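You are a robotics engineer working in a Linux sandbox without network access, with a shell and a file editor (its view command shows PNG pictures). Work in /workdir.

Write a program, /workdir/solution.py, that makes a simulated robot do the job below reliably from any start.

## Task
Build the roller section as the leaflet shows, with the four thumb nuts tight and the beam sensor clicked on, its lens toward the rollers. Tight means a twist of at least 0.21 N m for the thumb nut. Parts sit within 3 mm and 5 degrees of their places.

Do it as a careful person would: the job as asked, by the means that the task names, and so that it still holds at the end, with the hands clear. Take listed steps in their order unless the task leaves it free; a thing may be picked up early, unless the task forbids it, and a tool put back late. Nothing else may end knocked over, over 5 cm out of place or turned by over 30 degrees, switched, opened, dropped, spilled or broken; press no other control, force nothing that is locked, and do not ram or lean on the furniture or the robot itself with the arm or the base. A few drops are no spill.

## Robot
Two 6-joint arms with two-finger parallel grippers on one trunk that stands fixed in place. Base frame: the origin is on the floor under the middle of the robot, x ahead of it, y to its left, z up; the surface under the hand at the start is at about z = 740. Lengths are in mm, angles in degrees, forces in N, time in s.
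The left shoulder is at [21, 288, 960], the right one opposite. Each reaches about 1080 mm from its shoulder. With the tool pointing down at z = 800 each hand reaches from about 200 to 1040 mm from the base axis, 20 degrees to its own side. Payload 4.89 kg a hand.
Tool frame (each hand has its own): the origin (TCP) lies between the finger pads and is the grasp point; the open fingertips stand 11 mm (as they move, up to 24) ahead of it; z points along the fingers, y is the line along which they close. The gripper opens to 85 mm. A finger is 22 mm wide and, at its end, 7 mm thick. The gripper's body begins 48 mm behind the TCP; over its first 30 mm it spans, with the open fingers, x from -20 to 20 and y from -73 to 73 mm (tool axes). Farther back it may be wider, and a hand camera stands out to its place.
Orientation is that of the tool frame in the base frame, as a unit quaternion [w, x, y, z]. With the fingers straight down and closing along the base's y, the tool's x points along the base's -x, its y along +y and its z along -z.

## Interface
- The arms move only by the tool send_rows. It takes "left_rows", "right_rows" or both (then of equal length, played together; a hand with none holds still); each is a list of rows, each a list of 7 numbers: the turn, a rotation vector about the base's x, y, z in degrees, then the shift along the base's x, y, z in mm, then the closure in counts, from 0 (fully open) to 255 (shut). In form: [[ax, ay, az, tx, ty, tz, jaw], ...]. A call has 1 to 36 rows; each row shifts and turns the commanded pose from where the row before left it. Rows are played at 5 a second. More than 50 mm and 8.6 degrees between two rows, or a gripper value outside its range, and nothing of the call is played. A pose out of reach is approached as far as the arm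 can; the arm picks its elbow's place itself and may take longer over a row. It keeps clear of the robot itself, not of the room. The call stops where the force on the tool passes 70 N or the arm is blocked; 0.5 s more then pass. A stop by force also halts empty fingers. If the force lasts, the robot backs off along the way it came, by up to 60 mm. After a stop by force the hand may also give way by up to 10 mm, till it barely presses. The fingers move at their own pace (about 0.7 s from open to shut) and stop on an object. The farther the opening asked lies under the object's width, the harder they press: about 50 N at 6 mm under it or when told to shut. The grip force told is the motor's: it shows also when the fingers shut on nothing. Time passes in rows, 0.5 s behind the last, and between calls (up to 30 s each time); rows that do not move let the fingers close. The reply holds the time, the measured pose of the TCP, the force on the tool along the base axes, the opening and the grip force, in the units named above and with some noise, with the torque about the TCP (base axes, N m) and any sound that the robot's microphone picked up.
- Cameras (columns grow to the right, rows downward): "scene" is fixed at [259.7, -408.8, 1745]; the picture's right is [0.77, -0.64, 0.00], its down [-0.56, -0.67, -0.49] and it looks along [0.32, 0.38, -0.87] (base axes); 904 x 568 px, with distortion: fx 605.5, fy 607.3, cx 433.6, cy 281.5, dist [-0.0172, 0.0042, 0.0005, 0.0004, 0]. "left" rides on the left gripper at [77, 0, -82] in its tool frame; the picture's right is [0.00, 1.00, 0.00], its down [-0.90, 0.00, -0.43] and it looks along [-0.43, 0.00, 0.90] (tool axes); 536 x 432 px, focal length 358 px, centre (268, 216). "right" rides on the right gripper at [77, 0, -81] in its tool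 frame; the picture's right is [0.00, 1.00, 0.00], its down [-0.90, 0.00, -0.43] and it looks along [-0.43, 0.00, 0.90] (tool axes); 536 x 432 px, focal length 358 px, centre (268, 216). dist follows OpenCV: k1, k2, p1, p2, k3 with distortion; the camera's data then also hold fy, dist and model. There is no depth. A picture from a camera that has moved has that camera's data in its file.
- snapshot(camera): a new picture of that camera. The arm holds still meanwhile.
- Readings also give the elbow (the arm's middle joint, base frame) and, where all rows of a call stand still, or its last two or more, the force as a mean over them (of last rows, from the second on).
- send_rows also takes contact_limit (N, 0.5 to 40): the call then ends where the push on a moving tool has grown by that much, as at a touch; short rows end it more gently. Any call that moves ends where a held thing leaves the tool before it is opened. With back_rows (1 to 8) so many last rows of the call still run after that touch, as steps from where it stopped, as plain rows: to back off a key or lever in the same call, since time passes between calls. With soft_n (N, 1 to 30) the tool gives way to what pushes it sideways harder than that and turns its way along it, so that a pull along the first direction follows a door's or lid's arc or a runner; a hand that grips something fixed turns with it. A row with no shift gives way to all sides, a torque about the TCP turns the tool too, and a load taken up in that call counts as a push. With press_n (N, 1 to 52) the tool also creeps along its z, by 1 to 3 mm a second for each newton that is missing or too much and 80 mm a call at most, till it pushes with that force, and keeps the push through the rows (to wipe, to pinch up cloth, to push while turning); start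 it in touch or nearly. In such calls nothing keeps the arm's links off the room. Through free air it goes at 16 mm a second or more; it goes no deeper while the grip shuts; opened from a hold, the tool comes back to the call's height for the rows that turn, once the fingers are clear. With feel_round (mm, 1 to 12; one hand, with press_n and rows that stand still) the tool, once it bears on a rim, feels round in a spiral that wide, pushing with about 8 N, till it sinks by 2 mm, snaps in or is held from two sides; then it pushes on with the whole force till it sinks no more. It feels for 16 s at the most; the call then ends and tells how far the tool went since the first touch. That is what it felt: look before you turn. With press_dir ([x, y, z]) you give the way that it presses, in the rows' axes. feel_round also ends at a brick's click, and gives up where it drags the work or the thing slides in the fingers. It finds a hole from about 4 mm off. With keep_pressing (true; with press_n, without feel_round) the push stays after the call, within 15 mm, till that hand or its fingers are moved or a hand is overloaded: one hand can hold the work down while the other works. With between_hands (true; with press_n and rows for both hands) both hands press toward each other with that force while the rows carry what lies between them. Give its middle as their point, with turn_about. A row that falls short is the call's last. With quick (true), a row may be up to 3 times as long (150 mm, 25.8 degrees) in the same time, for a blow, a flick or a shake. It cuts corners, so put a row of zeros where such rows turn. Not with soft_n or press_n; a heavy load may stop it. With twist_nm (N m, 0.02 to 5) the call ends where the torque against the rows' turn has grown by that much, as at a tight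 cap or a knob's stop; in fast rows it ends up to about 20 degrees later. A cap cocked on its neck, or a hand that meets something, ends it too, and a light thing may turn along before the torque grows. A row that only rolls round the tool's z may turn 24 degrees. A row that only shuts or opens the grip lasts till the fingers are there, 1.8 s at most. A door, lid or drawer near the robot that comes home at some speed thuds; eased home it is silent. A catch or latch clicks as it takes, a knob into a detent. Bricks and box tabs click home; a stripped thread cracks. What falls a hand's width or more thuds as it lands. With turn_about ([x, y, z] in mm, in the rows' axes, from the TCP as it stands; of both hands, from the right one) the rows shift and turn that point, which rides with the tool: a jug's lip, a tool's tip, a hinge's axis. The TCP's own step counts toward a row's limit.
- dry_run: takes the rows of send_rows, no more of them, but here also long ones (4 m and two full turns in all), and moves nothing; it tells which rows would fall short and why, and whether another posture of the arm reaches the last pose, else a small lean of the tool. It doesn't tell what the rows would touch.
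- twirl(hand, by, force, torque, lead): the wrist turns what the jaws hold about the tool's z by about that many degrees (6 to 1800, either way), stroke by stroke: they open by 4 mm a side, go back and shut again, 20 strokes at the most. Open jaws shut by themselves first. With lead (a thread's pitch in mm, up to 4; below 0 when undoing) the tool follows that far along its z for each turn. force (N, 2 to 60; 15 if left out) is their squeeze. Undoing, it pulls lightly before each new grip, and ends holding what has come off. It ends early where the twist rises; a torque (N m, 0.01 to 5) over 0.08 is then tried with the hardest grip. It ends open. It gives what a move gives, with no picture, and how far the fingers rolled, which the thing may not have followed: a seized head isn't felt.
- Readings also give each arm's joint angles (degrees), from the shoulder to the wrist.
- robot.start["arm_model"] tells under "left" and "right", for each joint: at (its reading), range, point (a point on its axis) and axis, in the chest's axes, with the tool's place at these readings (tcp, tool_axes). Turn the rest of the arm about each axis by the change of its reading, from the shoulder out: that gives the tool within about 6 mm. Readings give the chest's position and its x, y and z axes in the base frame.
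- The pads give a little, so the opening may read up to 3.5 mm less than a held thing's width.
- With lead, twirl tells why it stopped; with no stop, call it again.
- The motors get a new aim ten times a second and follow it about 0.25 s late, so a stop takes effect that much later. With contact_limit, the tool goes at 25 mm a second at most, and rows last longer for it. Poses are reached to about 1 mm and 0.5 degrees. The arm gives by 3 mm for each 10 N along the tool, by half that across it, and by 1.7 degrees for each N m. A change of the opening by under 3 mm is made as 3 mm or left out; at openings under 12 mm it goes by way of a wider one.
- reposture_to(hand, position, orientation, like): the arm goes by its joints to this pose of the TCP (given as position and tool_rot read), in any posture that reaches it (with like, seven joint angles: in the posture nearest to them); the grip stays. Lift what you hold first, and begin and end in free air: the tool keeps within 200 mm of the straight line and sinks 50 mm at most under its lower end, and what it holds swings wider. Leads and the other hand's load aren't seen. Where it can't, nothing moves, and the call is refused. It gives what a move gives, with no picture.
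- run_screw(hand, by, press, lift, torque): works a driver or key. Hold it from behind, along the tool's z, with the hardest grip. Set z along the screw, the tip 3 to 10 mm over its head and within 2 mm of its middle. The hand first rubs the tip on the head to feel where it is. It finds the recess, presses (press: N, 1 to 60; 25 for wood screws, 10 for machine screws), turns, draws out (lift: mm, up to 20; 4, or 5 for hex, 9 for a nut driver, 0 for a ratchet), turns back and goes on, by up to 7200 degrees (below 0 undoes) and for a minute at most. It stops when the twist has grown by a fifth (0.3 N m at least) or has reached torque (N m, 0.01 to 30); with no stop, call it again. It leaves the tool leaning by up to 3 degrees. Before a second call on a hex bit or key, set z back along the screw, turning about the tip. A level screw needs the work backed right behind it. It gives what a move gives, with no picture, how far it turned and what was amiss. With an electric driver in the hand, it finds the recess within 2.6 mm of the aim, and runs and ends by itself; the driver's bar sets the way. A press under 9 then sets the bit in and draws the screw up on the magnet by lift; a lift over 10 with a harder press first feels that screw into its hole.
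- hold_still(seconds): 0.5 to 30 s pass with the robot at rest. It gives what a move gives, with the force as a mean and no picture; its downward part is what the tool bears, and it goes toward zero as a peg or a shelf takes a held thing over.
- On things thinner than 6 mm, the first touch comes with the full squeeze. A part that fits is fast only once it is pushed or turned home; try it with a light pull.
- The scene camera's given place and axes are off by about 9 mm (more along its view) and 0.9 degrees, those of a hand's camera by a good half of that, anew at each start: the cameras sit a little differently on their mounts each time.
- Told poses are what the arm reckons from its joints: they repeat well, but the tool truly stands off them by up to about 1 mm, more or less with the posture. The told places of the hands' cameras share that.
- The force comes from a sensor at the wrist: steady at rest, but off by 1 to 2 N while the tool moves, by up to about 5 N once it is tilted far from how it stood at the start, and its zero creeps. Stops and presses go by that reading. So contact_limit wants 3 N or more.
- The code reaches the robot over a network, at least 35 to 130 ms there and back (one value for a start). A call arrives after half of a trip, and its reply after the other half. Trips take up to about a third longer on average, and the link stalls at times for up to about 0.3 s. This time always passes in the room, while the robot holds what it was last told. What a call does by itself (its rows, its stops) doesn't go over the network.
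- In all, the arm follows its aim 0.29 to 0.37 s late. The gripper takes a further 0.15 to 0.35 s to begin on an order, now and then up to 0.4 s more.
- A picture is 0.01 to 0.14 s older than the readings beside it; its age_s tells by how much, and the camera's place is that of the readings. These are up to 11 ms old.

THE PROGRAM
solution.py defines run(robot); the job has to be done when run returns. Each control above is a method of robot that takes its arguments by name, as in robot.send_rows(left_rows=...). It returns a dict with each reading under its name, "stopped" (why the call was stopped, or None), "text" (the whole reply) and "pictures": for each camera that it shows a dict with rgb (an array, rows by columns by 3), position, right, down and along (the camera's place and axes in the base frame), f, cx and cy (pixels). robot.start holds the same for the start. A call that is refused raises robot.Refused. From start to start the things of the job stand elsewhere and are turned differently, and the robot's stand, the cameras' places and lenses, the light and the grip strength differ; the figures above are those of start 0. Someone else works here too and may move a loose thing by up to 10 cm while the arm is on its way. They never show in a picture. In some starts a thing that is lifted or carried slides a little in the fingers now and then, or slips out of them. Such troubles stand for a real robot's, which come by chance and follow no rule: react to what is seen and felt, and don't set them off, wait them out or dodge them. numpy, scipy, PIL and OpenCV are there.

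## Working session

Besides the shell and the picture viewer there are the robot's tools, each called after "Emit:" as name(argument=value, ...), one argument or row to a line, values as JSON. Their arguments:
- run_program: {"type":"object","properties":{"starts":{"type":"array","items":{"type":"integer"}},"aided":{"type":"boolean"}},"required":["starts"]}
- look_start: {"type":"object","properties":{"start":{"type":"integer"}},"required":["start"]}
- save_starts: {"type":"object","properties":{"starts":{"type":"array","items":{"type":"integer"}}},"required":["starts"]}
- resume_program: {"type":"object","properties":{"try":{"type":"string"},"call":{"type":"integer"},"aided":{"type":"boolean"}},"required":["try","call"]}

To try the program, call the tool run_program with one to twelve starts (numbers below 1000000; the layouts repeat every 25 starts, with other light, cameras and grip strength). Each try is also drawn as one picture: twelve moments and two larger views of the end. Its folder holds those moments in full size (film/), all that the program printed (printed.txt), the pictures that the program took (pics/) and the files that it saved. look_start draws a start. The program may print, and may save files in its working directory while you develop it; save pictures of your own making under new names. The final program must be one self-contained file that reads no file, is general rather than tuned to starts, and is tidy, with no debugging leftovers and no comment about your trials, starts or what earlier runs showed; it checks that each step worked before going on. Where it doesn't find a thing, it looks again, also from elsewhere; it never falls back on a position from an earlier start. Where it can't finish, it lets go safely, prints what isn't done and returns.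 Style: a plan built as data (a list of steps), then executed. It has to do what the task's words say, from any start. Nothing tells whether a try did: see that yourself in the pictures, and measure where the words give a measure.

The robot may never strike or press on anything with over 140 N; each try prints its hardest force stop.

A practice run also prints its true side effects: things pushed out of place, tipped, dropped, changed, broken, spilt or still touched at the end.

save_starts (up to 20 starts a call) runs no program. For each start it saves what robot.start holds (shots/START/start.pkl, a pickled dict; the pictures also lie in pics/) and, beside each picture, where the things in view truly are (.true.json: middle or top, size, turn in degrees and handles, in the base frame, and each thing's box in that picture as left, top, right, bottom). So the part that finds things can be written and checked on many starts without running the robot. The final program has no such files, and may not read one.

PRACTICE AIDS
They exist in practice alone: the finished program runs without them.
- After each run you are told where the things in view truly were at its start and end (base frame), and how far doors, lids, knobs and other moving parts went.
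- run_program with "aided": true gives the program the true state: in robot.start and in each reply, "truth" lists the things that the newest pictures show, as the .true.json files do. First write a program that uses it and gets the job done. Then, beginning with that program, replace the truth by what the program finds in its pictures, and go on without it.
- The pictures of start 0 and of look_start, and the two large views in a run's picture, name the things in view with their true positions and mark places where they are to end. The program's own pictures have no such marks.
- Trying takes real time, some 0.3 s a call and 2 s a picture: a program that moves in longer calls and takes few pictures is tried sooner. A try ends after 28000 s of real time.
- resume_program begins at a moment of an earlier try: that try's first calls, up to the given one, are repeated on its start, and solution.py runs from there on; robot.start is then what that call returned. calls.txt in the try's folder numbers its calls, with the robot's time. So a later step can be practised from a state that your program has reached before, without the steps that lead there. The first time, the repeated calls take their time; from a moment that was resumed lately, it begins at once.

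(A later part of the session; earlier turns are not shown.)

```bash
cd /workdir; ls runs | tail -5; wc -l dev/src/*.py dev/dbg.py; grep -v '^  #' runs/019_start0/log.txt | cut -c1-200 | tail -90
```

```text
017_start17
017_start18
017_start19
018_start0
019_start0
   77 dev/src/10_head.py
  143 dev/src/20_shapes.py
   71 dev/src/25_parts.py
  218 dev/src/30_view.py
  250 dev/src/35_find.py
  168 dev/src/40_hand.py
  276 dev/src/50_plan.py
  142 dev/src/60_cell.py
  237 dev/src/70_work.py
  122 dev/src/80_job.py
   61 dev/dbg.py
 1765 total
 settle 0.80 in 1
 inhand [0.39 0.04 1.55 0.   0.34 0.04] frame [ 0.15  0.15 -0.26 -0.01 -0.02 -0.03] [0.65 0.76]
 settle 0.73 in 0
 lower [33.1  8. ] short 6.3
 inhand [ 0.43  0.02  1.62 -0.    0.58 -0.05] frame [ 0.17 -0.18 -0.1  -0.02 -0.04 -0.03] [0.69 0.74]
 settle 0.49 in 1
 inhand [ 0.43  0.02  1.51 -0.    0.67 -0.06] frame [-0.08 -0.06 -0.26 -0.01 -0.02  0.02] [0.69 0.73]
 settle 0.35 in 0
 lower [33.43  8.  ] short 4.8
 confirm 0.67
MOVE #149 t269 lane roller [557. 217. 752.] -> [ 801. -138.  775.] seat right 20/0 roll-0 cost7 pk1.9 o36 pl3.3 o35
 sight [ 0.17  0.37 -0.2  -0.   -0.03  0.  ] 0.65
 settle 0.68 in 0
 lower [25.64  6.  ] short 0.3
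 inhand [ 0.07  0.03  0.31 -0.    0.43 -0.18] frame [-0.28 -0.06  0.04  0.04 -0.02  0.03] [0.63 0.72]
 settle 0.73 in 0
 lower [33.31  8.  ] short 4.4
 confirm 0.44
MOVE #161 t293 brake roller [ 892. -288.  758.] -> [797. -53. 775.] seat right 20/0 roll-0 cost5 pk0.0 o41 pl4.0 o29
 sight [-0.14  0.03 -0.23 -0.    0.17  0.02] 0.64
 settle 0.43 in 0
 lower [26.29  6.  ] short -0.5
 inhand [-0.21  0.03  0.48 -0.   -0.31 -0.1 ] frame [-0.04  0.07 -0.06  0.02  0.    0.05] [0.69 0.51]
 settle 0.88 in 1
 inhand [-0.21  0.02  0.52  0.   -0.33 -0.12] frame [-0.03 -0.19  0.07 -0.    0.    0.03] [0.68 0.5 ]
 settle 0.27 in 1
 lower [33.03  8.  ] short 5.6
 inhand [-0.22  0.01  0.54  0.   -0.24 -0.12] frame [ 0.02 -0.02  0.15  0.01  0.   -0.03] [0.7  0.57]
 settle 0.73 in 0
 lower [32.85  8.  ] short 5.3
 confirm 0.70
MOVE #179 t320 keeper bar [648. 180. 744.] -> [878.  14. 790.] seat left 39/12 roll0 cost4 pk0.4 o32 pl1.7 o27
 sight [ 0.34 -0.21 -0.03 -0.   -0.   -0.02] 0.71
 settle 0.12 in 0
 lower [25.92  6.  ] short 0.1
! sight_in_hand the frame is not where it was
 inhand [ 1.22  0.    0.8  -0.   -0.85 -0.11] frame [0. 0. 0. 0. 0. 0.] [0.64 0.  ]
 inhand [-0.48 -0.04 -0.46  0.   -0.04 -0.14] frame [0. 0. 0. 0. 0. 0.] [0.   0.35]
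 settle 2.23 in 0
 lower [32.34  5.  ] short 3.5
! carry the frame is not where it was
 orient 10 [180.   0.   0.] 0.00
FOUND #216 10 short [] frame [794.1    9.8  739.65] -87.24 low []
MOVE #216 t391 keeper bar [ 628. -178.  744.] -> [878.  14. 790.] seat right 39/12 roll0 cost5 pk0.4 o32 pl2.1 o27
 sight [ 0.57 -0.07 -0.02  0.   -0.    0.01] 0.75
 settle 0.20 in 0
 lower [26.38  6.  ] short -0.8
! sight_in_hand the frame is not where it was
 inhand [-0.02 -0.    0.63  0.   -0.26 -0.03] frame [0. 0. 0. 0. 0. 0.] [0.67 0.18]
 inhand [-0.05 -0.01 -0.05  0.    0.15 -0.05] frame [0. 0. 0. 0. 0. 0.] [0.18 0.66]
 settle 1.34 in 0
 lower [33.2  5. ] short 2.3
! carry the frame is not where it was
 orient 10 [180.   0.  -0.] 0.00
FOUND #253 10 short [] frame [794.09   9.76 739.71] -87.25 low []
MOVE #253 t458 keeper bar [721. 535. 744.] -> [878.  14. 790.] seat left 39/12 roll-0 cost5 pk0.2 o32 pl1.7 o27
 sight [ 0.42 -0.04 -0.01  0.   -0.    0.  ] 0.74
 settle 0.95 in 0
 lower [26.03  6.  ] short 0.5
! sight_in_hand the frame is not where it was
 inhand [ 0.03  0.    0.41 -0.   -0.76 -0.07] frame [0. 0. 0. 0. 0. 0.] [0.43 0.  ]
 inhand [-0.   -0.02 -0.72  0.   -0.35 -0.09] frame [0. 0. 0. 0. 0. 0.] [ 0. -0.]
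 settle 1.01 in 0
 lower [32.14  5.  ] short 3.0
! carry the frame is not where it was
 orient 10 [180.  -0.   0.] 0.00
FOUND #290 10 short [] frame [794.2    9.78 739.67] -87.25 low []
MOVE #290 t526 keeper bar [ 799. -536.  744.] -> [879.  14. 790.] seat right 39/12 roll-0 cost5 pk0.2 o32 pl2.1 o27
 sight [ 0.76  0.15 -0.   -0.   -0.    0.02] 0.74
 settle 0.18 in 0
 lower [25.87  6.  ] short -0.1
! sight_in_hand the frame is not where it was
 inhand [-0.27  0.01  0.    0.   -0.37 -0.02] frame [0. 0. 0. 0. 0. 0.] [0.67 0.18]
 inhand [-0.26  0.01 -0.71 -0.   -0.06 -0.04] frame [0. 0. 0. 0. 0. 0.] [0.18 0.68]
 settle 0.98 in 0
 lower [32.47  5.  ] short 3.9
! carry the frame is not where it was
 orient 10 [180.   0.  -0.] 0.00
FOUND #327 10 short [] frame [794.07   9.87 739.66] -87.25 low []
MOVE #327 t593 keeper bar [ 799. -535.  744.] -> [878.  14. 790.] seat right 39/12 roll-0 cost5 pk0.2 o32 pl2.1 o27
 sight [ 0.21  0.12 -0.01  0.   -0.    0.02] 0.75
 settle 0.26 in 0
 lower [25.61  6.  ] short 0.1
! sight_in_hand the frame is not where it was
 inhand [ 0.38 -0.01 -0.19  0.   -0.48 -0.08] frame [0. 0. 0. 0. 0. 0.] [0.67 0.18]
 inhand [ 0.43 -0.   -0.79  0.   -0.28 -0.07] frame [0. 0. 0. 0. 0. 0.] [0.18 0.67]
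 settle 0.82 in 0
 lower [31.42  5.  ] short 4.1
! carry the frame is not where it was
END real 568 cpu 55
```

```bash
cd /workdir/dev; cat src/10_head.py src/20_shapes.py src/25_parts.py
```

```text
"""Builds the roller section of the leaflet with two arms and their hand cameras.

Lengths are in mm, angles in degrees, forces in N. A pose is a 4 x 4 matrix.
"""
import itertools
import math
from collections import namedtuple
from functools import cached_property, lru_cache

import cv2
import numpy as np
from scipy.spatial import cKDTree
from scipy.spatial.transform import Rotation

X, Y, Z = np.eye(3)


# ------------------------------------------------------------------------------------ poses

def pose(turn=None, at=(0, 0, 0)):
    result = np.eye(4)
    if turn is not None:
        result[:3, :3] = turn
    result[:3, 3] = at
    return result


def shift(x=0.0, y=0.0, z=0.0):
    return pose(at=(x, y, z))


def turn(axis, degrees=1.0):
    return pose(Rotation.from_rotvec(np.asarray(axis, float) * degrees, degrees=True).as_matrix())


def inverse(p):
    return pose(p[:3, :3].T, -p[:3, :3].T @ p[:3, 3])


def apply(p, points):
    return np.asarray(points, float) @ p[:3, :3].T + p[:3, 3]


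def moved(p, by):
    """The pose p shifted along the base axes."""
    return pose(p[:3, :3], p[:3, 3] + by)


def turn_vector(matrix):
    return Rotation.from_matrix(matrix[:3, :3]).as_rotvec(degrees=True)


def nudged(p, step):
    """The pose p shifted and turned along its own axes by six small amounts."""
    return p @ pose(turn(step[3:])[:3, :3], step[:3])


def offset(start, end):
    """The six amounts by which start has to be nudged to become end."""
    between = inverse(start) @ end
    return np.r_[between[:3, 3], turn_vector(between)]


def heading(vector):
    return math.degrees(math.atan2(vector[1], vector[0]))


def unit(vector):
    return vector / (np.linalg.norm(vector, axis=-1, keepdims=True) + 1e-12)


def flat(x, y, z, yaw):
    return shift(x, y, z) @ turn(Z, yaw)


def ramp(values, low, high):
    return np.clip((values - low) / (high - low), 0, 1)


# ------------------------------------------------------------------------------------ shapes

class Solid:
    """A convex prism: a counter-clockwise polygon in the plane across an axis, drawn along it."""

    def __init__(self, polygon, axis, low, high, round_=False, edged=True):
        a, b, along = np.roll(np.eye(3), -(axis + 1), 0)
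        polygon = np.asarray(polygon, float)
        ring = polygon[:, :1] * a + polygon[:, 1:] * b
        sides = unit(np.cross(np.roll(ring, -1, 0) - ring, along))
        self.planes = np.vstack([np.c_[sides, -(sides * ring).sum(1)], np.r_[-along, low], np.r_[along, -high]])
        self.corners = np.vstack([ring + low * along, ring + high * along])
        self.barrel = (ring.mean(0), along, np.linalg.norm(ring[0] - ring.mean(0)), low, high) if round_ else None
        self.edges = []
        for i, (p, q) in enumerate(zip(ring, np.roll(ring, -1, 0)) if edged else ()):
            self.edges += [(p + h * along, q + h * along, sides[i], s * along) for h, s in ((low, -1), (high, 1))]
            if not round_:
                self.edges.append((p + low * along, p + high * along, sides[i], sides[i - 1]))


def box(x, y, z, edged=True):
    return Solid([(x[0], y[0]), (x[1], y[0]), (x[1], y[1]), (x[0], y[1])], 2, *z, edged=edged)


def circle(middle, radius, count=20):
    angles = np.arange(count) * 2 * math.pi / count
    return np.asarray(middle, float) + radius * np.c_[np.cos(angles), np.sin(angles)]


def cylinder(middle, radius, axis, low, high):
    return Solid(circle(middle, radius), axis, low, high, round_=True)


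def mark(polygon, axis, level, facing):
    """The edges of a hole or a patch on a face."""
    a, b, along = np.roll(np.eye(3), -(axis + 1), 0)
    ring = np.asarray(polygon, float) @ np.array([a, b]) + level * along
    return [(p, q, facing * along, facing * along) for p, q in zip(ring, np.roll(ring, -1, 0))]


class Shape:
    """A union of solids, with points along its edges and points at which it shines."""

    def __init__(self, solids, marks=(), spacing=3.0, shiny=()):
        self.solids, self.spacing, self.shiny = solids, spacing, np.reshape(shiny, (-1, 3))
        self.corners = np.vstack([s.corners for s in solids])
        self.low, self.high = self.corners.min(0), self.corners.max(0)
        self.spheres = [(s.corners.mean(0), np.linalg.norm(s.corners - s.corners.mean(0), axis=1).max())
                        for s in solids]
        rows = [self.dotted(*edge) for s in solids for edge in s.edges]
        dots = np.vstack(rows) if rows else np.zeros((0, 12))
        across = unit(dots[:, 6:9] - dots[:, 9:12])
        rise = unit(dots[:, 6:9] + dots[:, 9:12])
        buried = np.any([self.depth(dots[:, :3] + 0.3 * way) > -0.02 for way in (across, -across, rise)], 0)
        self.dots = np.vstack([dots[~buried]] + [self.dotted(*edge) for edge in marks])

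    def dotted(self, p, q, face, other_face):
        count = max(1, int(np.linalg.norm(q - p) / self.spacing))
        points = p + ((np.arange(count) + 0.5) / count)[:, None] * (q - p)
        return np.c_[points, np.tile(np.r_[unit(q - p), face, other_face], (count, 1))]

    def depth(self, points, within=np.inf):
        """How deep the points lie in the shape; outside, about minus their distance."""
        best = np.full(len(points), -min(within, 1e3))
        for solid, (middle, radius) in zip(self.solids, self.spheres):
            near = np.flatnonzero(((points - middle) ** 2).sum(1) < (radius + within) ** 2)
            if len(near):
                inside = -(points[near] @ solid.planes[:, :3].T + solid.planes[:, 3]).max(1)
                best[near] = np.maximum(best[near], inside)
        return best

    def hides(self, eye, points, shrink=0.25):
        """Which of the points cannot be seen from the eye."""
        hidden = np.zeros(len(points), bool)
        rays = points - eye
        ways = unit(rays)
        for solid, (middle, radius) in zip(self.solids, self.spheres):
            to_middle = middle - eye
            near = np.flatnonzero(to_middle @ to_middle - (ways @ to_middle) ** 2 < (radius + abs(shrink)) ** 2)
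            if len(near):
                slope = rays[near] @ solid.planes[:, :3].T + 1e-9
                meet = -(solid.planes[:, :3] @ eye + solid.planes[:, 3] + shrink) / slope
                enter = np.where(slope < 0, meet, 0).max(1)
                leave = np.where(slope > 0, meet, 1).min(1)
                hidden[near] |= enter < leave
        return hidden

    def outline(self, eye):
        """Visible edge points, their directions and, for those on a silhouette, the way out of it."""
        rows = [self.dots]
        for solid in self.solids:
            if solid.barrel and solid.edges:
                middle, along, radius, low, high = solid.barrel
                toward = eye - middle - along * ((eye - middle) @ along)
                share = radius / max(np.linalg.norm(toward), radius * 1.01)
                for side in (-1, 1):
                    out = share * unit(toward) + side * math.sqrt(1 - share ** 2) * np.cross(along, unit(toward))
                    foot = middle + radius * out
                    rows.append(self.dotted(foot + low * along, foot + high * along,
                                            out + unit(toward), out - unit(toward)))
        dots = np.vstack(rows)
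        facing = np.stack([((eye - dots[:, :3]) * dots[:, k:k + 3]).sum(1) > 0 for k in (6, 9)])
        dots, rim = dots[facing.any(0)], (facing.sum(0) == 1)[facing.any(0)]
        seen = ~self.hides(eye, dots[:, :3])
        return dots[seen, :3], dots[seen, 3:6], ((dots[:, 6:9] + dots[:, 9:12]) * rim[:, None])[seen]


class Body:
    """A shape at a pose."""

    def __init__(self, kind, at, shape=None):
        self.kind, self.pose, self.shape = kind, at, shape or SHAPES[kind]
        self.loose, self.trust = kind not in ('frame', 'tray', 'leaflet'), 1.0

    @property
    def at(self):
        return self.pose[:3, 3]

    @property
    def radius(self):
        """How far the body extends from its origin, as seen from above."""
        return np.linalg.norm(self.shape.corners @ self.pose[:2, :3].T, axis=1).max()

    def hides(self, eye, points, shrink=0.25):
        back = inverse(self.pose)
        return self.shape.hides(apply(back, eye), apply(back, points), shrink)

    def draw_top(self, heights, corner, cell=1.0):
        """Raises a map of heights, whose first cell lies at corner, to the body's top."""
        back = inverse(self.pose)
        for solid in self.shape.solids:
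            spots = (apply(self.pose, solid.corners)[:, :2] - corner) / cell
            i, j = np.maximum(np.ceil(spots.min(0)), 0).astype(int)
            k, m = np.minimum(np.floor(spots.max(0)) + 1, heights.shape).astype(int)
            if i < k and j < m:
                x, y = corner[0] + cell * np.arange(i, k)[:, None], corner[1] + cell * np.arange(j, m)
                top, bottom = np.inf, -np.inf
                for a, b, c, d in solid.planes @ back:
                    level = -(a * x + b * y + d) / (c if abs(c) > 1e-6 else 1e-6)
                    top, bottom = (top, np.maximum(bottom, level)) if c < -1e-6 else (np.minimum(top, level), bottom)
                np.maximum(heights[i:k, j:m], np.where(top > bottom, top, -np.inf), out=heights[i:k, j:m])


# ------------------------------------------------------------------------------------ the parts
# The frame's x runs from the sensor's end to the end stop, its y toward the sensor's side, and
# its origin lies on the table. Every other part has its origin in its middle and x along itself.

TABLE = 740.0
SLOTS = [-147.0 + 42 * i for i in range(8)]
SIDE_Y, SIDE_TOP, SLOT_FLOOR = 84.5, 46.0, 32.0
STUD_X, STUD_TOP = 126.0, 97.0
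STOP_X, STOP_FLOOR = 174.0, 16.0
PEG_X, PEG_TOP = -177.0, 58.0
LENS = [(0, 13, 6), (0, 13, 9), (-3, 13, 7), (3, 13, 7)]


def frame_shape():
    solids = []
    gaps = [(x - 4.3, x + 4.3) for x in SLOTS] + [(STOP_X - 3.45, STOP_X + 3.45)]
    ends = [-190] + [x for gap in gaps for x in gap] + [190]
    for y in (-SIDE_Y, SIDE_Y):
        across = (y - 8, y + 8)
        solids.append(box((-190, 190), across, (4, STOP_FLOOR)))
        solids.append(box((-190, gaps[-1][0]), across, (STOP_FLOOR, SLOT_FLOOR)))
        for a, b in zip(ends[::2], ends[1::2]):
            cut_a, cut_b = (2 if abs(x) < 190 else 0.01 for x in (a, b))
            tooth = [(STOP_FLOOR, a), (SIDE_TOP - cut_a, a), (SIDE_TOP, a + cut_a),
                     (SIDE_TOP, b - cut_b), (SIDE_TOP - cut_b, b), (STOP_FLOOR, b)]
            solids.append(Solid(tooth, 1, *across))
        solids += [cylinder((x, y), 3, 2, SIDE_TOP, STUD_TOP) for x in (-STUD_X, STUD_X)]
    solids += [box((x - 15, x + 15), (8 - SIDE_Y, SIDE_Y - 8), (4, 12)) for x in (-160, 0, 160)]
    solids.append(box((PEG_X - 4, PEG_X + 4), (SIDE_Y - 4, SIDE_Y + 4), (SIDE_TOP, PEG_TOP)))
    return Shape(solids, spacing=4.0)


def roller_shape():
    steps = ((12.5, 71.3), (10.4, 75), (4, 88.5))
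    return Shape([cylinder((0, 0), radius, 0, -half, half) for radius, half in steps], spacing=2.0,
                 shiny=[(side * x, 0, 0) for x in (80, 82, 84, 86) for side in (-1, 1)])


def holes(level):
    return [edge for x in (-STUD_X, STUD_X) for edge in mark(circle((x, 0), 3.6), 2, level, 1)]


def nut_shape():
    corners = circle((0, 0), 1, 16) * np.tile([14.0, 12.4], 8)[:, None]
    lobes = [Solid(corners[(i + np.array([-1, 0, 1, 7, 8, 9])) % 16], 2, -3.3, 7) for i in (0, 2, 4, 6)]
    hub = Solid(circle((0, 0), 7, 8), 2, -8, -3.3, edged=False)
    brass = mark(circle((0, 0), 5.15), 2, 8, 1) + mark(circle((0, 0), 2.9), 2, 8, 1)
    return Shape(lobes + [hub], brass, spacing=1.5, shiny=[(x, y, 8) for x, y in circle((0, 0), 4, 8)])


def sensor_shape():
    socket = mark([(-4.3, -4.3), (4.3, -4.3), (4.3, 4.3), (-4.3, 4.3)], 2, -19.5, -1)
    return Shape([box((-10.5, 10.5), (-12.5, 12.5), (-19.5, 19.5))], socket, spacing=1.5)


ROLLER_CAPS = Shape([box(x, (-9, 9), (0, 1)) for x in ((-76, -71.5), (71.5, 76))])
SHAPES = {
    'frame': frame_shape(),
    'lane roller': roller_shape(),
    'brake roller': roller_shape(),
    'keeper bar': Shape([box((-160, 160), (-8, 8), (-4, 4))], holes(4)),
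    'guide rail': Shape([box((-160, 160), (-8, 8), (0, 14))]
                        + [box((x - 12, x + 12), (-8, 8), (-14, 0)) for x in (-STUD_X, STUD_X)], holes(14)),
    'thumb nut': nut_shape(),
    'end stop': Shape([box((-74, 74), (-9, 9), (-27.5, 27.5)), box((-91, 91), (-3, 3), (-27.5, 16))]),
    'beam sensor': sensor_shape(),
    'tray': Shape([box((-90, 90), (-100, 100), (0, 4.5))] + [box(x, (-100, 100), (4.5, 28)) for x in ((-90, -78), (78, 90))]),
    'leaflet': Shape([Solid([(0, 0), (187, 0), (146, 258)], 0, -210, 210)], spacing=8.0),
}
```

```bash
cd /workdir/dev; cat src/30_view.py src/35_find.py
```

```text
# ------------------------------------------------------------------------------------ pictures

def tip_lead(width):
    """How far the fingertips stand ahead of the TCP at an opening."""
    return float(np.interp(width, (0, 16, 30, 45, 60, 72, 86), (24.0, 23.9, 23.2, 21.5, 18.7, 15.6, 11.0)))


def finger_shadow(width):
    """Boxes in the tool frame that cover all of the gripper that its own camera sees."""
    inner, tip = width / 2, tip_lead(width)
    solids = []
    for side in (-1, 1):
        for half_x, thickness, z in ((11, 8, (-40, 0)), (9, 16, (-45, -12)), (20, 60, (-90, -38))):
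            y = sorted((side * inner, side * (inner + thickness)))
            solids.append(box((-half_x, half_x), y, (tip + z[0], tip + z[1]), edged=False))
    return Shape(solids)


# How much a pixel looks like a kind of thing. Its light is 1 and its two tints are 0 on the bare bench.
LOOKS = {
    'bench': lambda light, red, gold: ramp(light, 0.62, 0.75) * ramp(-np.maximum(abs(red), abs(gold)), -0.09, -0.05),
    'frame': lambda light, red, gold: ramp(-red - gold, 0.27, 0.4),
    'tray': lambda light, red, gold: ramp(gold, 0.04, 0.1) * ramp(-gold, -0.4, -0.3) * ramp(-red, -0.3, -0.2),
    'leaflet': lambda light, red, gold: ramp(0.3 * (light - 1) - red - gold, 0.04, 0.14) * ramp(light, 0.8, 0.95),
    'lane roller': lambda light, red, gold: (np.maximum(ramp(-red - gold, 0.04, 0.12), ramp(-light, -0.75, -0.55))
                                             * ramp(red + gold, -0.45, -0.33) * ramp(-red - gold, -0.3, -0.15)),
    'brake roller': lambda light, red, gold: ramp(red, 0.15, 0.3) * ramp(gold, 0.04, 0.11) * ramp(-gold, -0.4, -0.3),
    'keeper bar': lambda light, red, gold: (ramp(0.3 * (light - 1) - red - gold, 0.06, 0.18) * ramp(light, 0.8, 1)
                                            * ramp(red + gold, -0.4, -0.3)),
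    'guide rail': lambda light, red, gold: ramp(gold - 0.8 * red, 0.1, 0.22) * ramp(red, -0.25, -0.15),
    'thumb nut': lambda light, red, gold: (np.maximum(ramp(-red - gold, -0.02, 0.05), ramp(-light, -0.45, -0.3))
                                           * ramp(-light, -1.0, -0.8) * ramp(-abs(red + gold + 0.1), -0.35, -0.22)),
    'black': lambda light, red, gold: cv2.GaussianBlur(ramp(-light, -0.55, -0.25), (0, 0), 1),
    'end stop': lambda light, red, gold: ramp(red, 0.25, 0.45) * ramp(-gold, -0.14, -0.07),
    'beam sensor': lambda light, red, gold: ramp(-red, 0.16, 0.3) * ramp(gold, -0.12, -0.03),
}


class View:
    """A picture of a hand camera. The camera's pose is the tool's, followed by the hand's mount."""

    def __init__(self, picture, tool, width, hand):
        self.rgb = picture['rgb'].astype(np.float32)
        self.f, self.centre = picture['f'], np.array([picture['cx'], picture['cy']]) - 0.5
        self.size = np.array(self.rgb.shape[1::-1])
        self.tool, self.hand = tool, hand
        self.fingers = Body('fingers', tool, finger_shadow(width))
        self.smooth = cv2.GaussianBlur(self.rgb, (0, 0), 0.7)
        self.looks = {}

    @property
    def camera(self):
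        return self.tool @ self.hand.mount

    @property
    def eye(self):
        return self.camera[:3, 3]

    def project(self, points):
        local = apply(inverse(self.camera), points)
        return self.f * local[..., :2] / np.maximum(local[..., 2:], 1.0) + self.centre

    def on_level(self, pixels, z):
        """Where the rays of the pixels meet the level z."""
        pixels = np.asarray(pixels, float)
        rays = np.concatenate([(pixels - self.centre) / self.f, np.ones(pixels.shape[:-1] + (1,))], -1)
        rays = rays @ self.camera[:3, :3].T
        return self.eye + rays * ((z - self.eye[2]) / np.minimum(rays[..., 2:], -1e-3))

    @cached_property
    def pixels(self):
        return np.stack(np.meshgrid(np.arange(self.size[0]), np.arange(self.size[1])), -1)

    @cached_property
    def uncovered(self):
        """1 where the fingers are not in the way, else 0."""
        mask = np.ones(self.size[::-1], np.uint8)
        for solid in self.fingers.shape.solids:
            corners = self.project(apply(self.tool, solid.corners)).clip(-1e4, 1e4)
            cv2.fillConvexPoly(mask, cv2.convexHull(corners.astype(np.int32)), 0)
        return cv2.erode(mask, np.ones((13, 13), np.uint8)).astype(np.float32)

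    @cached_property
    def steepness(self):
        """A weight for each pixel that falls off quickly as its ray leaves the vertical."""
        return (unit(self.on_level(self.pixels, TABLE) - self.eye)[..., 2] ** 12 * self.uncovered).astype(np.float32)

    @cached_property
    def tints(self):
        """Light, red over green and green over blue, all against the colour of the bench."""
        spots, colours = self.on_level(self.pixels[::6, ::6], TABLE), self.smooth[::6, ::6]
        r, g, b = np.moveaxis(colours + 1, 2, 0)
        bench = (self.uncovered[::6, ::6] > 0) & (abs(spots[..., 0] - 820) < 320) & (abs(spots[..., 1]) < 620)
        beige = bench & (abs(r / g - 1.13) < 0.17) & (abs(b / g - 0.84) < 0.14) & (g > 60)
        r, g, b = np.moveaxis(self.smooth / np.median(colours[beige if beige.sum() > 50 else g > 0], 0), 2, 0)
        most = np.maximum(np.maximum(r, g), b) + 0.08
        return (r + g + b) / 3, (r - g) / most, (g - b) / most

    @cached_property
    def grain(self):
        """The direction of the picture's edges, as cosine and sine of twice their angle; 0 where it is plain."""
        root = np.sqrt(self.smooth + 10)
        x, y = (cv2.Sobel(root, -1, *order, scale=1 / 8) for order in ((1, 0), (0, 1)))
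        xx, xy, yy = ((a * b).sum(2) for a, b in ((x, x), (x, y), (y, y)))
        return np.dstack([xx - yy, 2 * xy]) / (xx + yy + 0.4)[..., None]

    def likeness(self, kind):
        if kind not in self.looks:
            look = LOOKS[kind](*self.tints).astype(np.float32)
            self.looks[kind] = cv2.morphologyEx(look, cv2.MORPH_CLOSE, np.ones((3, 3), np.uint8))
        return self.looks[kind]

    def shows(self, points, others=(), border=4):
        pixels = self.project(points)
        seen = ((pixels >= border) & (pixels < self.size - 1 - border)).all(1)
        for body, grow in [(self.fingers, 2.0)] + [(other, 1.0) for other in others if other.kind != 'tray']:
            which = np.flatnonzero(seen)
            seen[which] = ~body.hides(self.eye, points[which], -grow)
        return seen


def sample(image, pixels):
    pixels = pixels.astype(np.float32)
    return cv2.remap(image, pixels[..., 0], pixels[..., 1], cv2.INTER_LINEAR, borderMode=cv2.BORDER_REPLICATE)


class Edges:
    """Points along those edges of a body that a picture should show, to be sought in it.

    Slope tells by how many pixels each moves across its edge per mm. The three ways of seeking
    set by how many pixels it misses the picture's edge, and how clear that edge is (0 to 1).
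    """

    def __init__(self, view, body, others=()):
        local, ways, outs = body.shape.outline(apply(inverse(body.pose), view.eye))
        points = apply(body.pose, local)
        pixels = view.project(points)
        along = view.project(apply(body.pose, local + 0.1 * ways)) - pixels
        keep = view.shows(points, others) & (np.linalg.norm(along, axis=1) > 0.02)
        self.view, self.body = view, body
        self.local, self.ways, self.points, self.pixels = local[keep], ways[keep], points[keep], pixels[keep]
        self.outs, self.along = outs[keep] @ body.pose[:3, :3].T, unit(along[keep])
        self.across = self.along[:, ::-1] * (-1, 1)
        moves = [(view.project(self.points + 0.1 * axis) - self.pixels) / 0.1 for axis in (X, Y, Z)]
        self.slope = np.stack([(move * self.across).sum(1) for move in moves], 1)
        self.miss, self.weight = np.zeros((2, keep.sum()))
        self.counted = np.ones(keep.sum(), bool)

    def seek(self, image, reach, strength_of, clear):
        if not self.counted.any():
            return self
        steps = np.arange(-reach - 1.0, reach + 1.01, 0.5)
        lines = self.pixels[:, None] + steps[None, :, None] * self.across[:, None]
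        profile = sum(sample(image, lines + s * self.along[:, None]) for s in (-1, 0, 1)) / 3
        strength = strength_of(profile[:, 2:] - profile[:, :-2]) / clear
        peak = (strength[:, 1:-1] >= strength[:, :-2]) & (strength[:, 1:-1] > strength[:, 2:])
        merit = np.minimum(strength[:, 1:-1], 3) * peak * np.exp(-0.8 * (steps[2:-2] / reach) ** 2)
        best = merit.argmax(1) + 1
        before, top, after = (strength[np.arange(len(best)), best + k] for k in (-1, 0, 1))
        self.miss = steps[best + 1] + 0.25 * np.clip((before - after) / (before - 2 * top + after - 1e-9), -1, 1)
        self.weight = np.clip(top - 0.25, 0, 1) * (merit.max(1) > 0) * self.counted
        return self

    def by_colour(self, reach):
        """Seeks the silhouette where the body's colour ends."""
        outward = np.sign((self.slope * self.outs).sum(1))
        self.counted = outward != 0
        return self.seek(self.view.likeness(self.body.kind), reach, lambda change: -change * outward[:, None], 0.12)

    def by_contrast(self, reach):
        """Seeks the nearest clear edge. Edges that blur into a neighbour are left out."""
        i, j = cKDTree(self.pixels).query_pairs(5.0, output_type='ndarray').T
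        gap = np.abs(((self.pixels[i] - self.pixels[j]) * self.across[i]).sum(1))
        close = (gap > 0.6) & (gap < 2.4) & (np.abs((self.along[i] * self.along[j]).sum(1)) > 0.97)
        self.counted[i[close]] = self.counted[j[close]] = False
        return self.seek(self.view.smooth, reach, lambda change: np.linalg.norm(change, axis=2), 16.0)

    def ends(self):
        """For each end of a long body, or for all of a small one: its edge points and its shiny points."""
        shape = self.body.shape
        for end in (-1, 1) if shape.high[0] > 40 else (0,):
            group, shiny = (end * points[:, 0] >= 0.76 * abs(end) * shape.high[0] for points in (self.local, shape.shiny))
            if group.sum() > 15:
                yield group, shape.shiny[shiny]

    def by_pattern(self, reach):
        """Seeks the pattern of each end as a whole."""
        shifts = np.array(list(itertools.product(range(-reach, reach + 1), repeat=2)))
        for group, shiny in self.ends():
            fits = self.agreement(group, shifts)
            spots = self.view.project(apply(self.body.pose, shiny))
            dullness = ramp(-sample(self.view.tints[0], spots[:, None] + shifts), -1.0, -0.5).mean(0)
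            best = (fits - 0.2 * dullness - 0.05 * ((shifts / reach) ** 2).sum(1)).argmax()
            self.miss[group], self.weight[group] = self.across[group] @ shifts[best], ramp(fits[best], 0.1, 0.4)
        return self

    def agreement(self, group, shifts):
        """How well the picture's edges run along those of a group of points, at each shift."""
        u, v = self.across[group].T
        grain = sample(self.view.grain, self.pixels[group, None] + shifts)
        fits = (grain * np.c_[u * u - v * v, 2 * u * v][:, None]).sum(2)
        lengthwise = np.abs(self.ways[group, 0]) > 0.7
        return sum(fits[part].sum(0) / (part.sum() + 1) for part in (lengthwise, ~lengthwise)) / 2

    def equations(self, axes, softness):
        """Weighted rows that tie a nudge of the pose 'axes' to the misses."""
        slope, arm = self.slope @ axes[:3, :3], apply(inverse(axes), self.points)
        weight = np.sqrt(self.weight / (1 + (self.miss / softness) ** 2))
        return np.c_[slope, np.radians(np.cross(arm, slope))] * weight[:, None], self.miss * weight


def rounds(way, *reaches):
    return tuple((way, reach) for reach in reaches)


FINE = rounds(Edges.by_contrast, 3, 2, 2)


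# ------------------------------------------------------------------------------------ finding things

BENCH, COARSE_CELL = np.array([(380.0, -760.0), (1240.0, 760.0)]), 5

# A stance is a way to rest on the bench: a pose, and how far a thing may be off it along and
# about the base axes, if it lies along x.
LYING, LEANING = np.array([10, 10, 0.5, 0.2, 0.2, 30]), np.array([10, 10, 6, 0.01, 4, 10])
ROLLER_STANCES = [(shift(z=17), LEANING), (shift(z=12.5), LYING), (shift(z=24), LYING), (shift(z=20.5), LEANING / 2)]
SENSOR_STANCES = [(shift(z=11) @ turn(Y, 90), LYING), (shift(z=20), LYING),
                  (shift(z=13) @ turn(Y, 90) @ turn(Z, 90), LYING)]

# Per kind: how many there are, their stances, the level and the headings at which they are
# sought, and the rounds by which a fit closes in from a first guess.
Search = namedtuple('Search', 'count stances level yaws coarse')
BY_COLOUR, BY_PATTERN = rounds(Edges.by_colour, 16, 10, 6, 4), rounds(Edges.by_pattern, 14, 8, 4)
SEARCH = {
    'frame': Search(1, [(shift(), LYING)], 25, (0, 180), BY_COLOUR),
    'keeper bar': Search(2, [(shift(z=4), LYING)], 6, (0, 180), BY_COLOUR[1:]),
    'guide rail': Search(2, [(shift(z=14), LYING)], 22, (0, 180), BY_COLOUR),
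    'end stop': Search(1, [(shift(z=28), LYING)], 28, (0, 180), rounds(Edges.by_colour, 30, 22) + BY_COLOUR),
    'beam sensor': Search(1, SENSOR_STANCES, 11, (0, 180), BY_COLOUR),
    'leaflet': Search(1, [(shift(), LYING)], 1, (-135, -45), BY_COLOUR),
    'thumb nut': Search(4, [(shift(z=8), LYING)], 13, (0, 1), BY_PATTERN[1:]),
    'brake roller': Search(1, ROLLER_STANCES, 17, (0, 180), BY_PATTERN),
    'lane roller': Search(7, ROLLER_STANCES, 17, (0, 180), BY_PATTERN),
    'tray': Search(2, [(shift(), LYING), (turn(Z, 90), LYING)], 10, (0, 180), BY_COLOUR),
}
BELIEVED, SURE = 0.38, 0.52


def chart(views, kind, level, area, cell):
    """A map, on a level, of how much each spot looks like the kind. Steep looks count most."""
    size = tuple(int(n) for n in np.subtract(area[1], area[0])[::-1] / cell)
    to_base = np.array([[0, cell, area[0][0]], [cell, 0, area[0][1]], [0, 0, level], [0, 0, 1]])
    total, weight = np.zeros((2, size[1], size[0]), np.float32)
    for view in views:
        lens = np.array([[view.f, 0, view.centre[0]], [0, view.f, view.centre[1]], [0, 0, 1]])
        warp = lens @ inverse(view.camera)[:3] @ to_base
        for layer, image in ((total, view.likeness(kind) * view.steepness), (weight, view.steepness)):
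            layer += cv2.warpPerspective(image, warp, size, flags=cv2.INTER_LINEAR | cv2.WARP_INVERSE_MAP)
    return (total + 0.3e-3) / (weight + 1e-3)


def stencil(body, level, cell):
    """Weights that are positive on the body, as seen from above, and negative around it.

    What stands high above the level is left out, for it shifts with the viewpoint.
    """
    def distance_to(cells):
        return cv2.distanceTransform((~cells).astype(np.uint8), cv2.DIST_L2, 3) * cell / 3

    half = int((body.radius + 14) / cell)
    heights = np.full((6 * half + 3,) * 2, -np.inf)
    body.draw_top(heights, np.full(2, -(half + 1 / 3) * cell), cell / 3)
    inside = np.isfinite(heights) & (heights < level + 60)
    around = (distance_to(np.isfinite(heights)) > 3) & (distance_to(inside) < 11)
    weights = inside / inside.sum() - around / around.sum()
    return 9 * cv2.resize(weights, (2 * half + 1,) * 2, interpolation=cv2.INTER_AREA).astype(np.float32)


def turned(weights, yaw):
    return cv2.warpAffine(weights, cv2.getRotationMatrix2D((len(weights) // 2,) * 2, yaw, 1), weights.shape)


def covered(bodies, size, area, cell):
    """The cells of a map that the bodies cover."""
    heights = np.full(size, -np.inf)
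    for body in bodies:
        body.draw_top(heights, area[0], cell)
    return np.isfinite(heights)


def spot(views, kind, known, area):
    """Guesses, the best first, of where on the bench a thing of the kind lies."""
    search = SEARCH[kind]
    model = Body(kind, search.stances[0][0])
    cell = 1.5 if model.radius < 40 else 2.5
    look = chart(views, kind, TABLE + search.level, area, cell)
    look[covered([body for body in known if body.kind not in ('frame', 'tray')], look.shape, area, cell)] = 0.3
    cues = [(look, stencil(model, search.level, cell))]
    if kind == 'lane roller':
        caps = stencil(Body(kind, model.pose, ROLLER_CAPS), search.level, cell)
        cues.append((chart(views, 'black', TABLE + search.level + 6, area, cell), 1.3 * caps))
    best, best_yaw = np.zeros((2, *look.shape), np.float32)
    for yaw in np.arange(*search.yaws, min(15.0, math.degrees(6 / model.radius))):
        score = sum(cv2.filter2D(look, -1, turned(weights, yaw)) for look, weights in cues)
        best_yaw[score > best] = yaw
        np.maximum(best, score, out=best)
    while best.max() > 0.2:
        peak = np.unravel_index(best.argmax(), best.shape)
        place = flat(*(area[0] + cell * np.array(peak)), TABLE, best_yaw[peak])
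        yield place
        taken = covered([Body(kind, place @ model.pose)], best.shape, area, cell)
        taken[peak] = True
        best[cv2.dilate(taken.astype(np.uint8), np.ones((5, 5), np.uint8)) > 0] = 0


def fit(body, views, leeway, others=(), schedule=FINE):
    """Moves the body till its edges lie on those in the pictures.

    Leeway tells how far it may be off at first, along and about its own axes.
    """
    first, stiffness = body.pose, 1 / np.square(leeway)
    for way, reach in schedule:
        matrix, pull = np.diag(stiffness), -stiffness * offset(first, body.pose)
        for view in views:
            rows, misses = way(Edges(view, body, others), reach).equations(body.pose, reach / 4)
            matrix, pull = matrix + rows.T @ rows / 4, pull + rows.T @ misses / 4
        body.pose = nudged(body.pose, np.linalg.solve(matrix, pull))


def in_own_axes(leeway, rest):
    """The leeway along and about the axes of a body that is turned by rest."""
    return (np.reshape(leeway, (2, 3)) @ np.abs(rest[:3, :3]).round()).ravel()


def belief(body, views, others=()):
    """How well the pictures bear out the body's edges and the pattern of its ends (0 to 1)."""
    hits, counts = np.zeros((2, 3))
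    for view in views:
        edges = Edges(view, body, others).by_contrast(2)
        good = edges.weight * (np.abs(edges.miss) < 0.6 + 0.5 * np.linalg.norm(edges.slope, axis=1))
        lengthwise = np.abs(edges.ways[:, 0]) > 0.7
        for i, group in enumerate((lengthwise, ~lengthwise)):
            hits[i], counts[i] = hits[i] + good[group].sum(), counts[i] + edges.counted[group].sum()
        for group, _ in edges.ends():
            hits[2] += edges.agreement(group, np.zeros((1, 2)))[0] * group.sum()
            counts[2] += group.sum()
    along, across, pattern = hits / (counts + 3)
    return float(math.sqrt(along * across) + pattern) / 2


def best_views(body, views, count=3):
    """The pictures that show most of the body, from near by and from above."""
    points = apply(body.pose, body.shape.corners)
    worth = np.array([view.shows(points).mean() * unit(view.eye - body.at)[2] ** 2 / np.linalg.norm(view.eye - body.at)
                      for view in views])
    return [views[i] for i in np.argsort(-worth)[:count] if worth[i] > 0.3 * worth.max()]


def near(body, bodies, within=20.0):
    return [other for other in bodies
            if other is not body and np.linalg.norm(other.at - body.at) < body.radius + other.radius + within]


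def clash(body, other):
    """Whether two bodies would stand in each other."""
    inner = np.outer(np.linspace(-0.8, 0.8, 17), body.shape.high * X) + (body.shape.low + body.shape.high) / 2
    if 'tray' in (body.kind, other.kind):
        return not (body.loose or other.loose) and np.linalg.norm(body.at - other.at) < 170
    return (other.shape.depth(apply(inverse(other.pose) @ body.pose, inner), 0) > 0).mean() > 0.1


def best_stance(kind, place, views, known):
    """The body that explains a guess best."""
    tries = []
    for rest, leeway in SEARCH[kind].stances:
        body = Body(kind, place @ rest)
        own, others = best_views(body, views), near(body, known)
        fit(body, own, in_own_axes(leeway, rest), others, SEARCH[kind].coarse + FINE)
        body.trust = belief(body, own, others) - 0.005 * leeway[2]
        tries.append(body)
        if tries[0].trust < 0.1 and kind.endswith('roller'):
            break
    return max(tries, key=lambda body: body.trust)


def find(views, kind, count, known, area=BENCH):
    """Up to count things of the kind that the pictures show, besides the known bodies."""
    guesses, found = [], []
    for place in itertools.islice(spot(views, kind, known, area), count + (16 if kind == 'lane roller' else 6)):
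        guesses.append(best_stance(kind, place, views, known))
        found = []
        for body in sorted(guesses, key=lambda guess: -guess.trust):
            if body.trust > BELIEVED and not any(clash(body, other) for other in near(body, known + found)):
                found.append(body)
        if len(found) >= count and found[count - 1].trust > SURE:
            break
    return found[:count]


def right_way_round(frame, views):
    """The frame's pose, turned end for end if the peg and the deep slots show it so."""
    def agreement(at):
        hits = []
        for view in views:
            edges = Edges(view, Body('frame', at)).by_contrast(2)
            telling = (np.abs(np.abs(edges.local[:, 0]) - STOP_X) < 8) & (edges.local[:, 2] > STOP_FLOOR + 1)
            hits += list((edges.weight * (np.abs(edges.miss) < 1))[telling])
        return np.mean(hits or [0])
    return max((frame.pose, frame.pose @ turn(Z, 180)), key=agreement)


def lens_evidence(sensor, views):
    """Above 0 if the pictures show red where a pose of the sensor puts its lens, below 0 if they do not."""
    total, spots = 0.0, apply(sensor, LENS)
    for view in views:
        toward = view.eye - spots.mean(0)
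        size = sensor[:3, 1] @ toward * view.f / (toward @ toward)
        if size > 0.25 and view.shows(spots).all():
            total += (size - 0.2) * (2 * ramp(sample(view.tints[1], view.project(spots)[None]), 0.1, 0.3).mean() - 1)
    return total


def orient(sensor, views):
    """Turns the sensor, a plain box but for its lens, to have that where the pictures show it."""
    flips = ((shift(), 0.1), (turn(X, 180), 0.05), (turn(Y, 180), 0), (turn(Z, 180), 0))
    sensor.pose = sensor.pose @ max(flips, key=lambda flip: lens_evidence(sensor.pose @ flip[0], views) + flip[1])[0]


def bench_top(views, bodies, cell=COARSE_CELL):
    """A map of the cells where the bench top is bare, or would be without the loose bodies."""
    bare = (chart(views, 'bench', TABLE, BENCH, cell) > 0.7).astype(np.uint8)
    labels = cv2.connectedComponents(cv2.morphologyEx(bare, cv2.MORPH_OPEN, np.ones((5, 5))))[1]
    middle = labels[:, labels.shape[1] // 6:-labels.shape[1] // 6]
    top = np.isin(labels, middle[middle > 0])
    rows, columns = np.flatnonzero(top.mean(1) > 0.2), np.flatnonzero(top.mean(0) > 0.4)
    under = covered([body for body in bodies if body.loose], top.shape, BENCH, cell).astype(np.uint8)
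    result = np.zeros_like(under)
    window = np.s_[rows[0]:rows[-1], columns[0]:columns[-1]]
    result[window] = (top | cv2.dilate(under, np.ones((9, 9), np.uint8)))[window]
    return cv2.morphologyEx(result, cv2.MORPH_CLOSE, np.ones((3, 3)))


def calibrate(hand, views, frame):
    """Finds how the hand's camera really sits, from pictures of the frame taken from many sides.

    The unknowns are the frame's pose, the camera's mount and a little play of the arm at each picture.
    """
    told, standing = [view.tool for view in views], frame.pose
    count = 12 + 6 * len(views)
    for way, reach in rounds(Edges.by_colour, 20, 14, 10, 7, 5, 4) + rounds(Edges.by_contrast, 3, 3, 2, 2, 2):
        play = np.repeat((0.05, 0.01) if reach > 3 else (0.3, 0.03), 3)
        leeway = np.r_[30, 30, 0.03, 0.01, 0.01, 30, 5, 5, 5, 0.6, 0.6, 0.6, np.tile(play, len(views))]
        strayed = [offset(standing, frame.pose), offset(MOUNT, hand.mount)]
        strayed += [offset(tool, view.tool) for tool, view in zip(told, views)]
        matrix, pull = np.diag(leeway ** -2), -np.concatenate(strayed) / leeway ** 2
        for i, view in enumerate(views):
            edges = way(Edges(view, frame), reach)
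            (own, misses), (mount, _), (arm, _) = (edges.equations(axes, reach / 4)
                                                   for axes in (frame.pose, view.camera, view.tool))
            rows = np.zeros((len(misses), count))
            rows[:, :12], rows[:, 12 + 6 * i:18 + 6 * i] = np.c_[own, -mount], -arm
            matrix, pull = matrix + rows.T @ rows, pull + rows.T @ misses
        steps = np.linalg.solve(matrix, pull).reshape(-1, 6)
        frame.pose, hand.mount = nudged(frame.pose, steps[0]), nudged(hand.mount, steps[1])
        for view, step in zip(views, steps[2:]):
            view.tool = nudged(view.tool, step)
```

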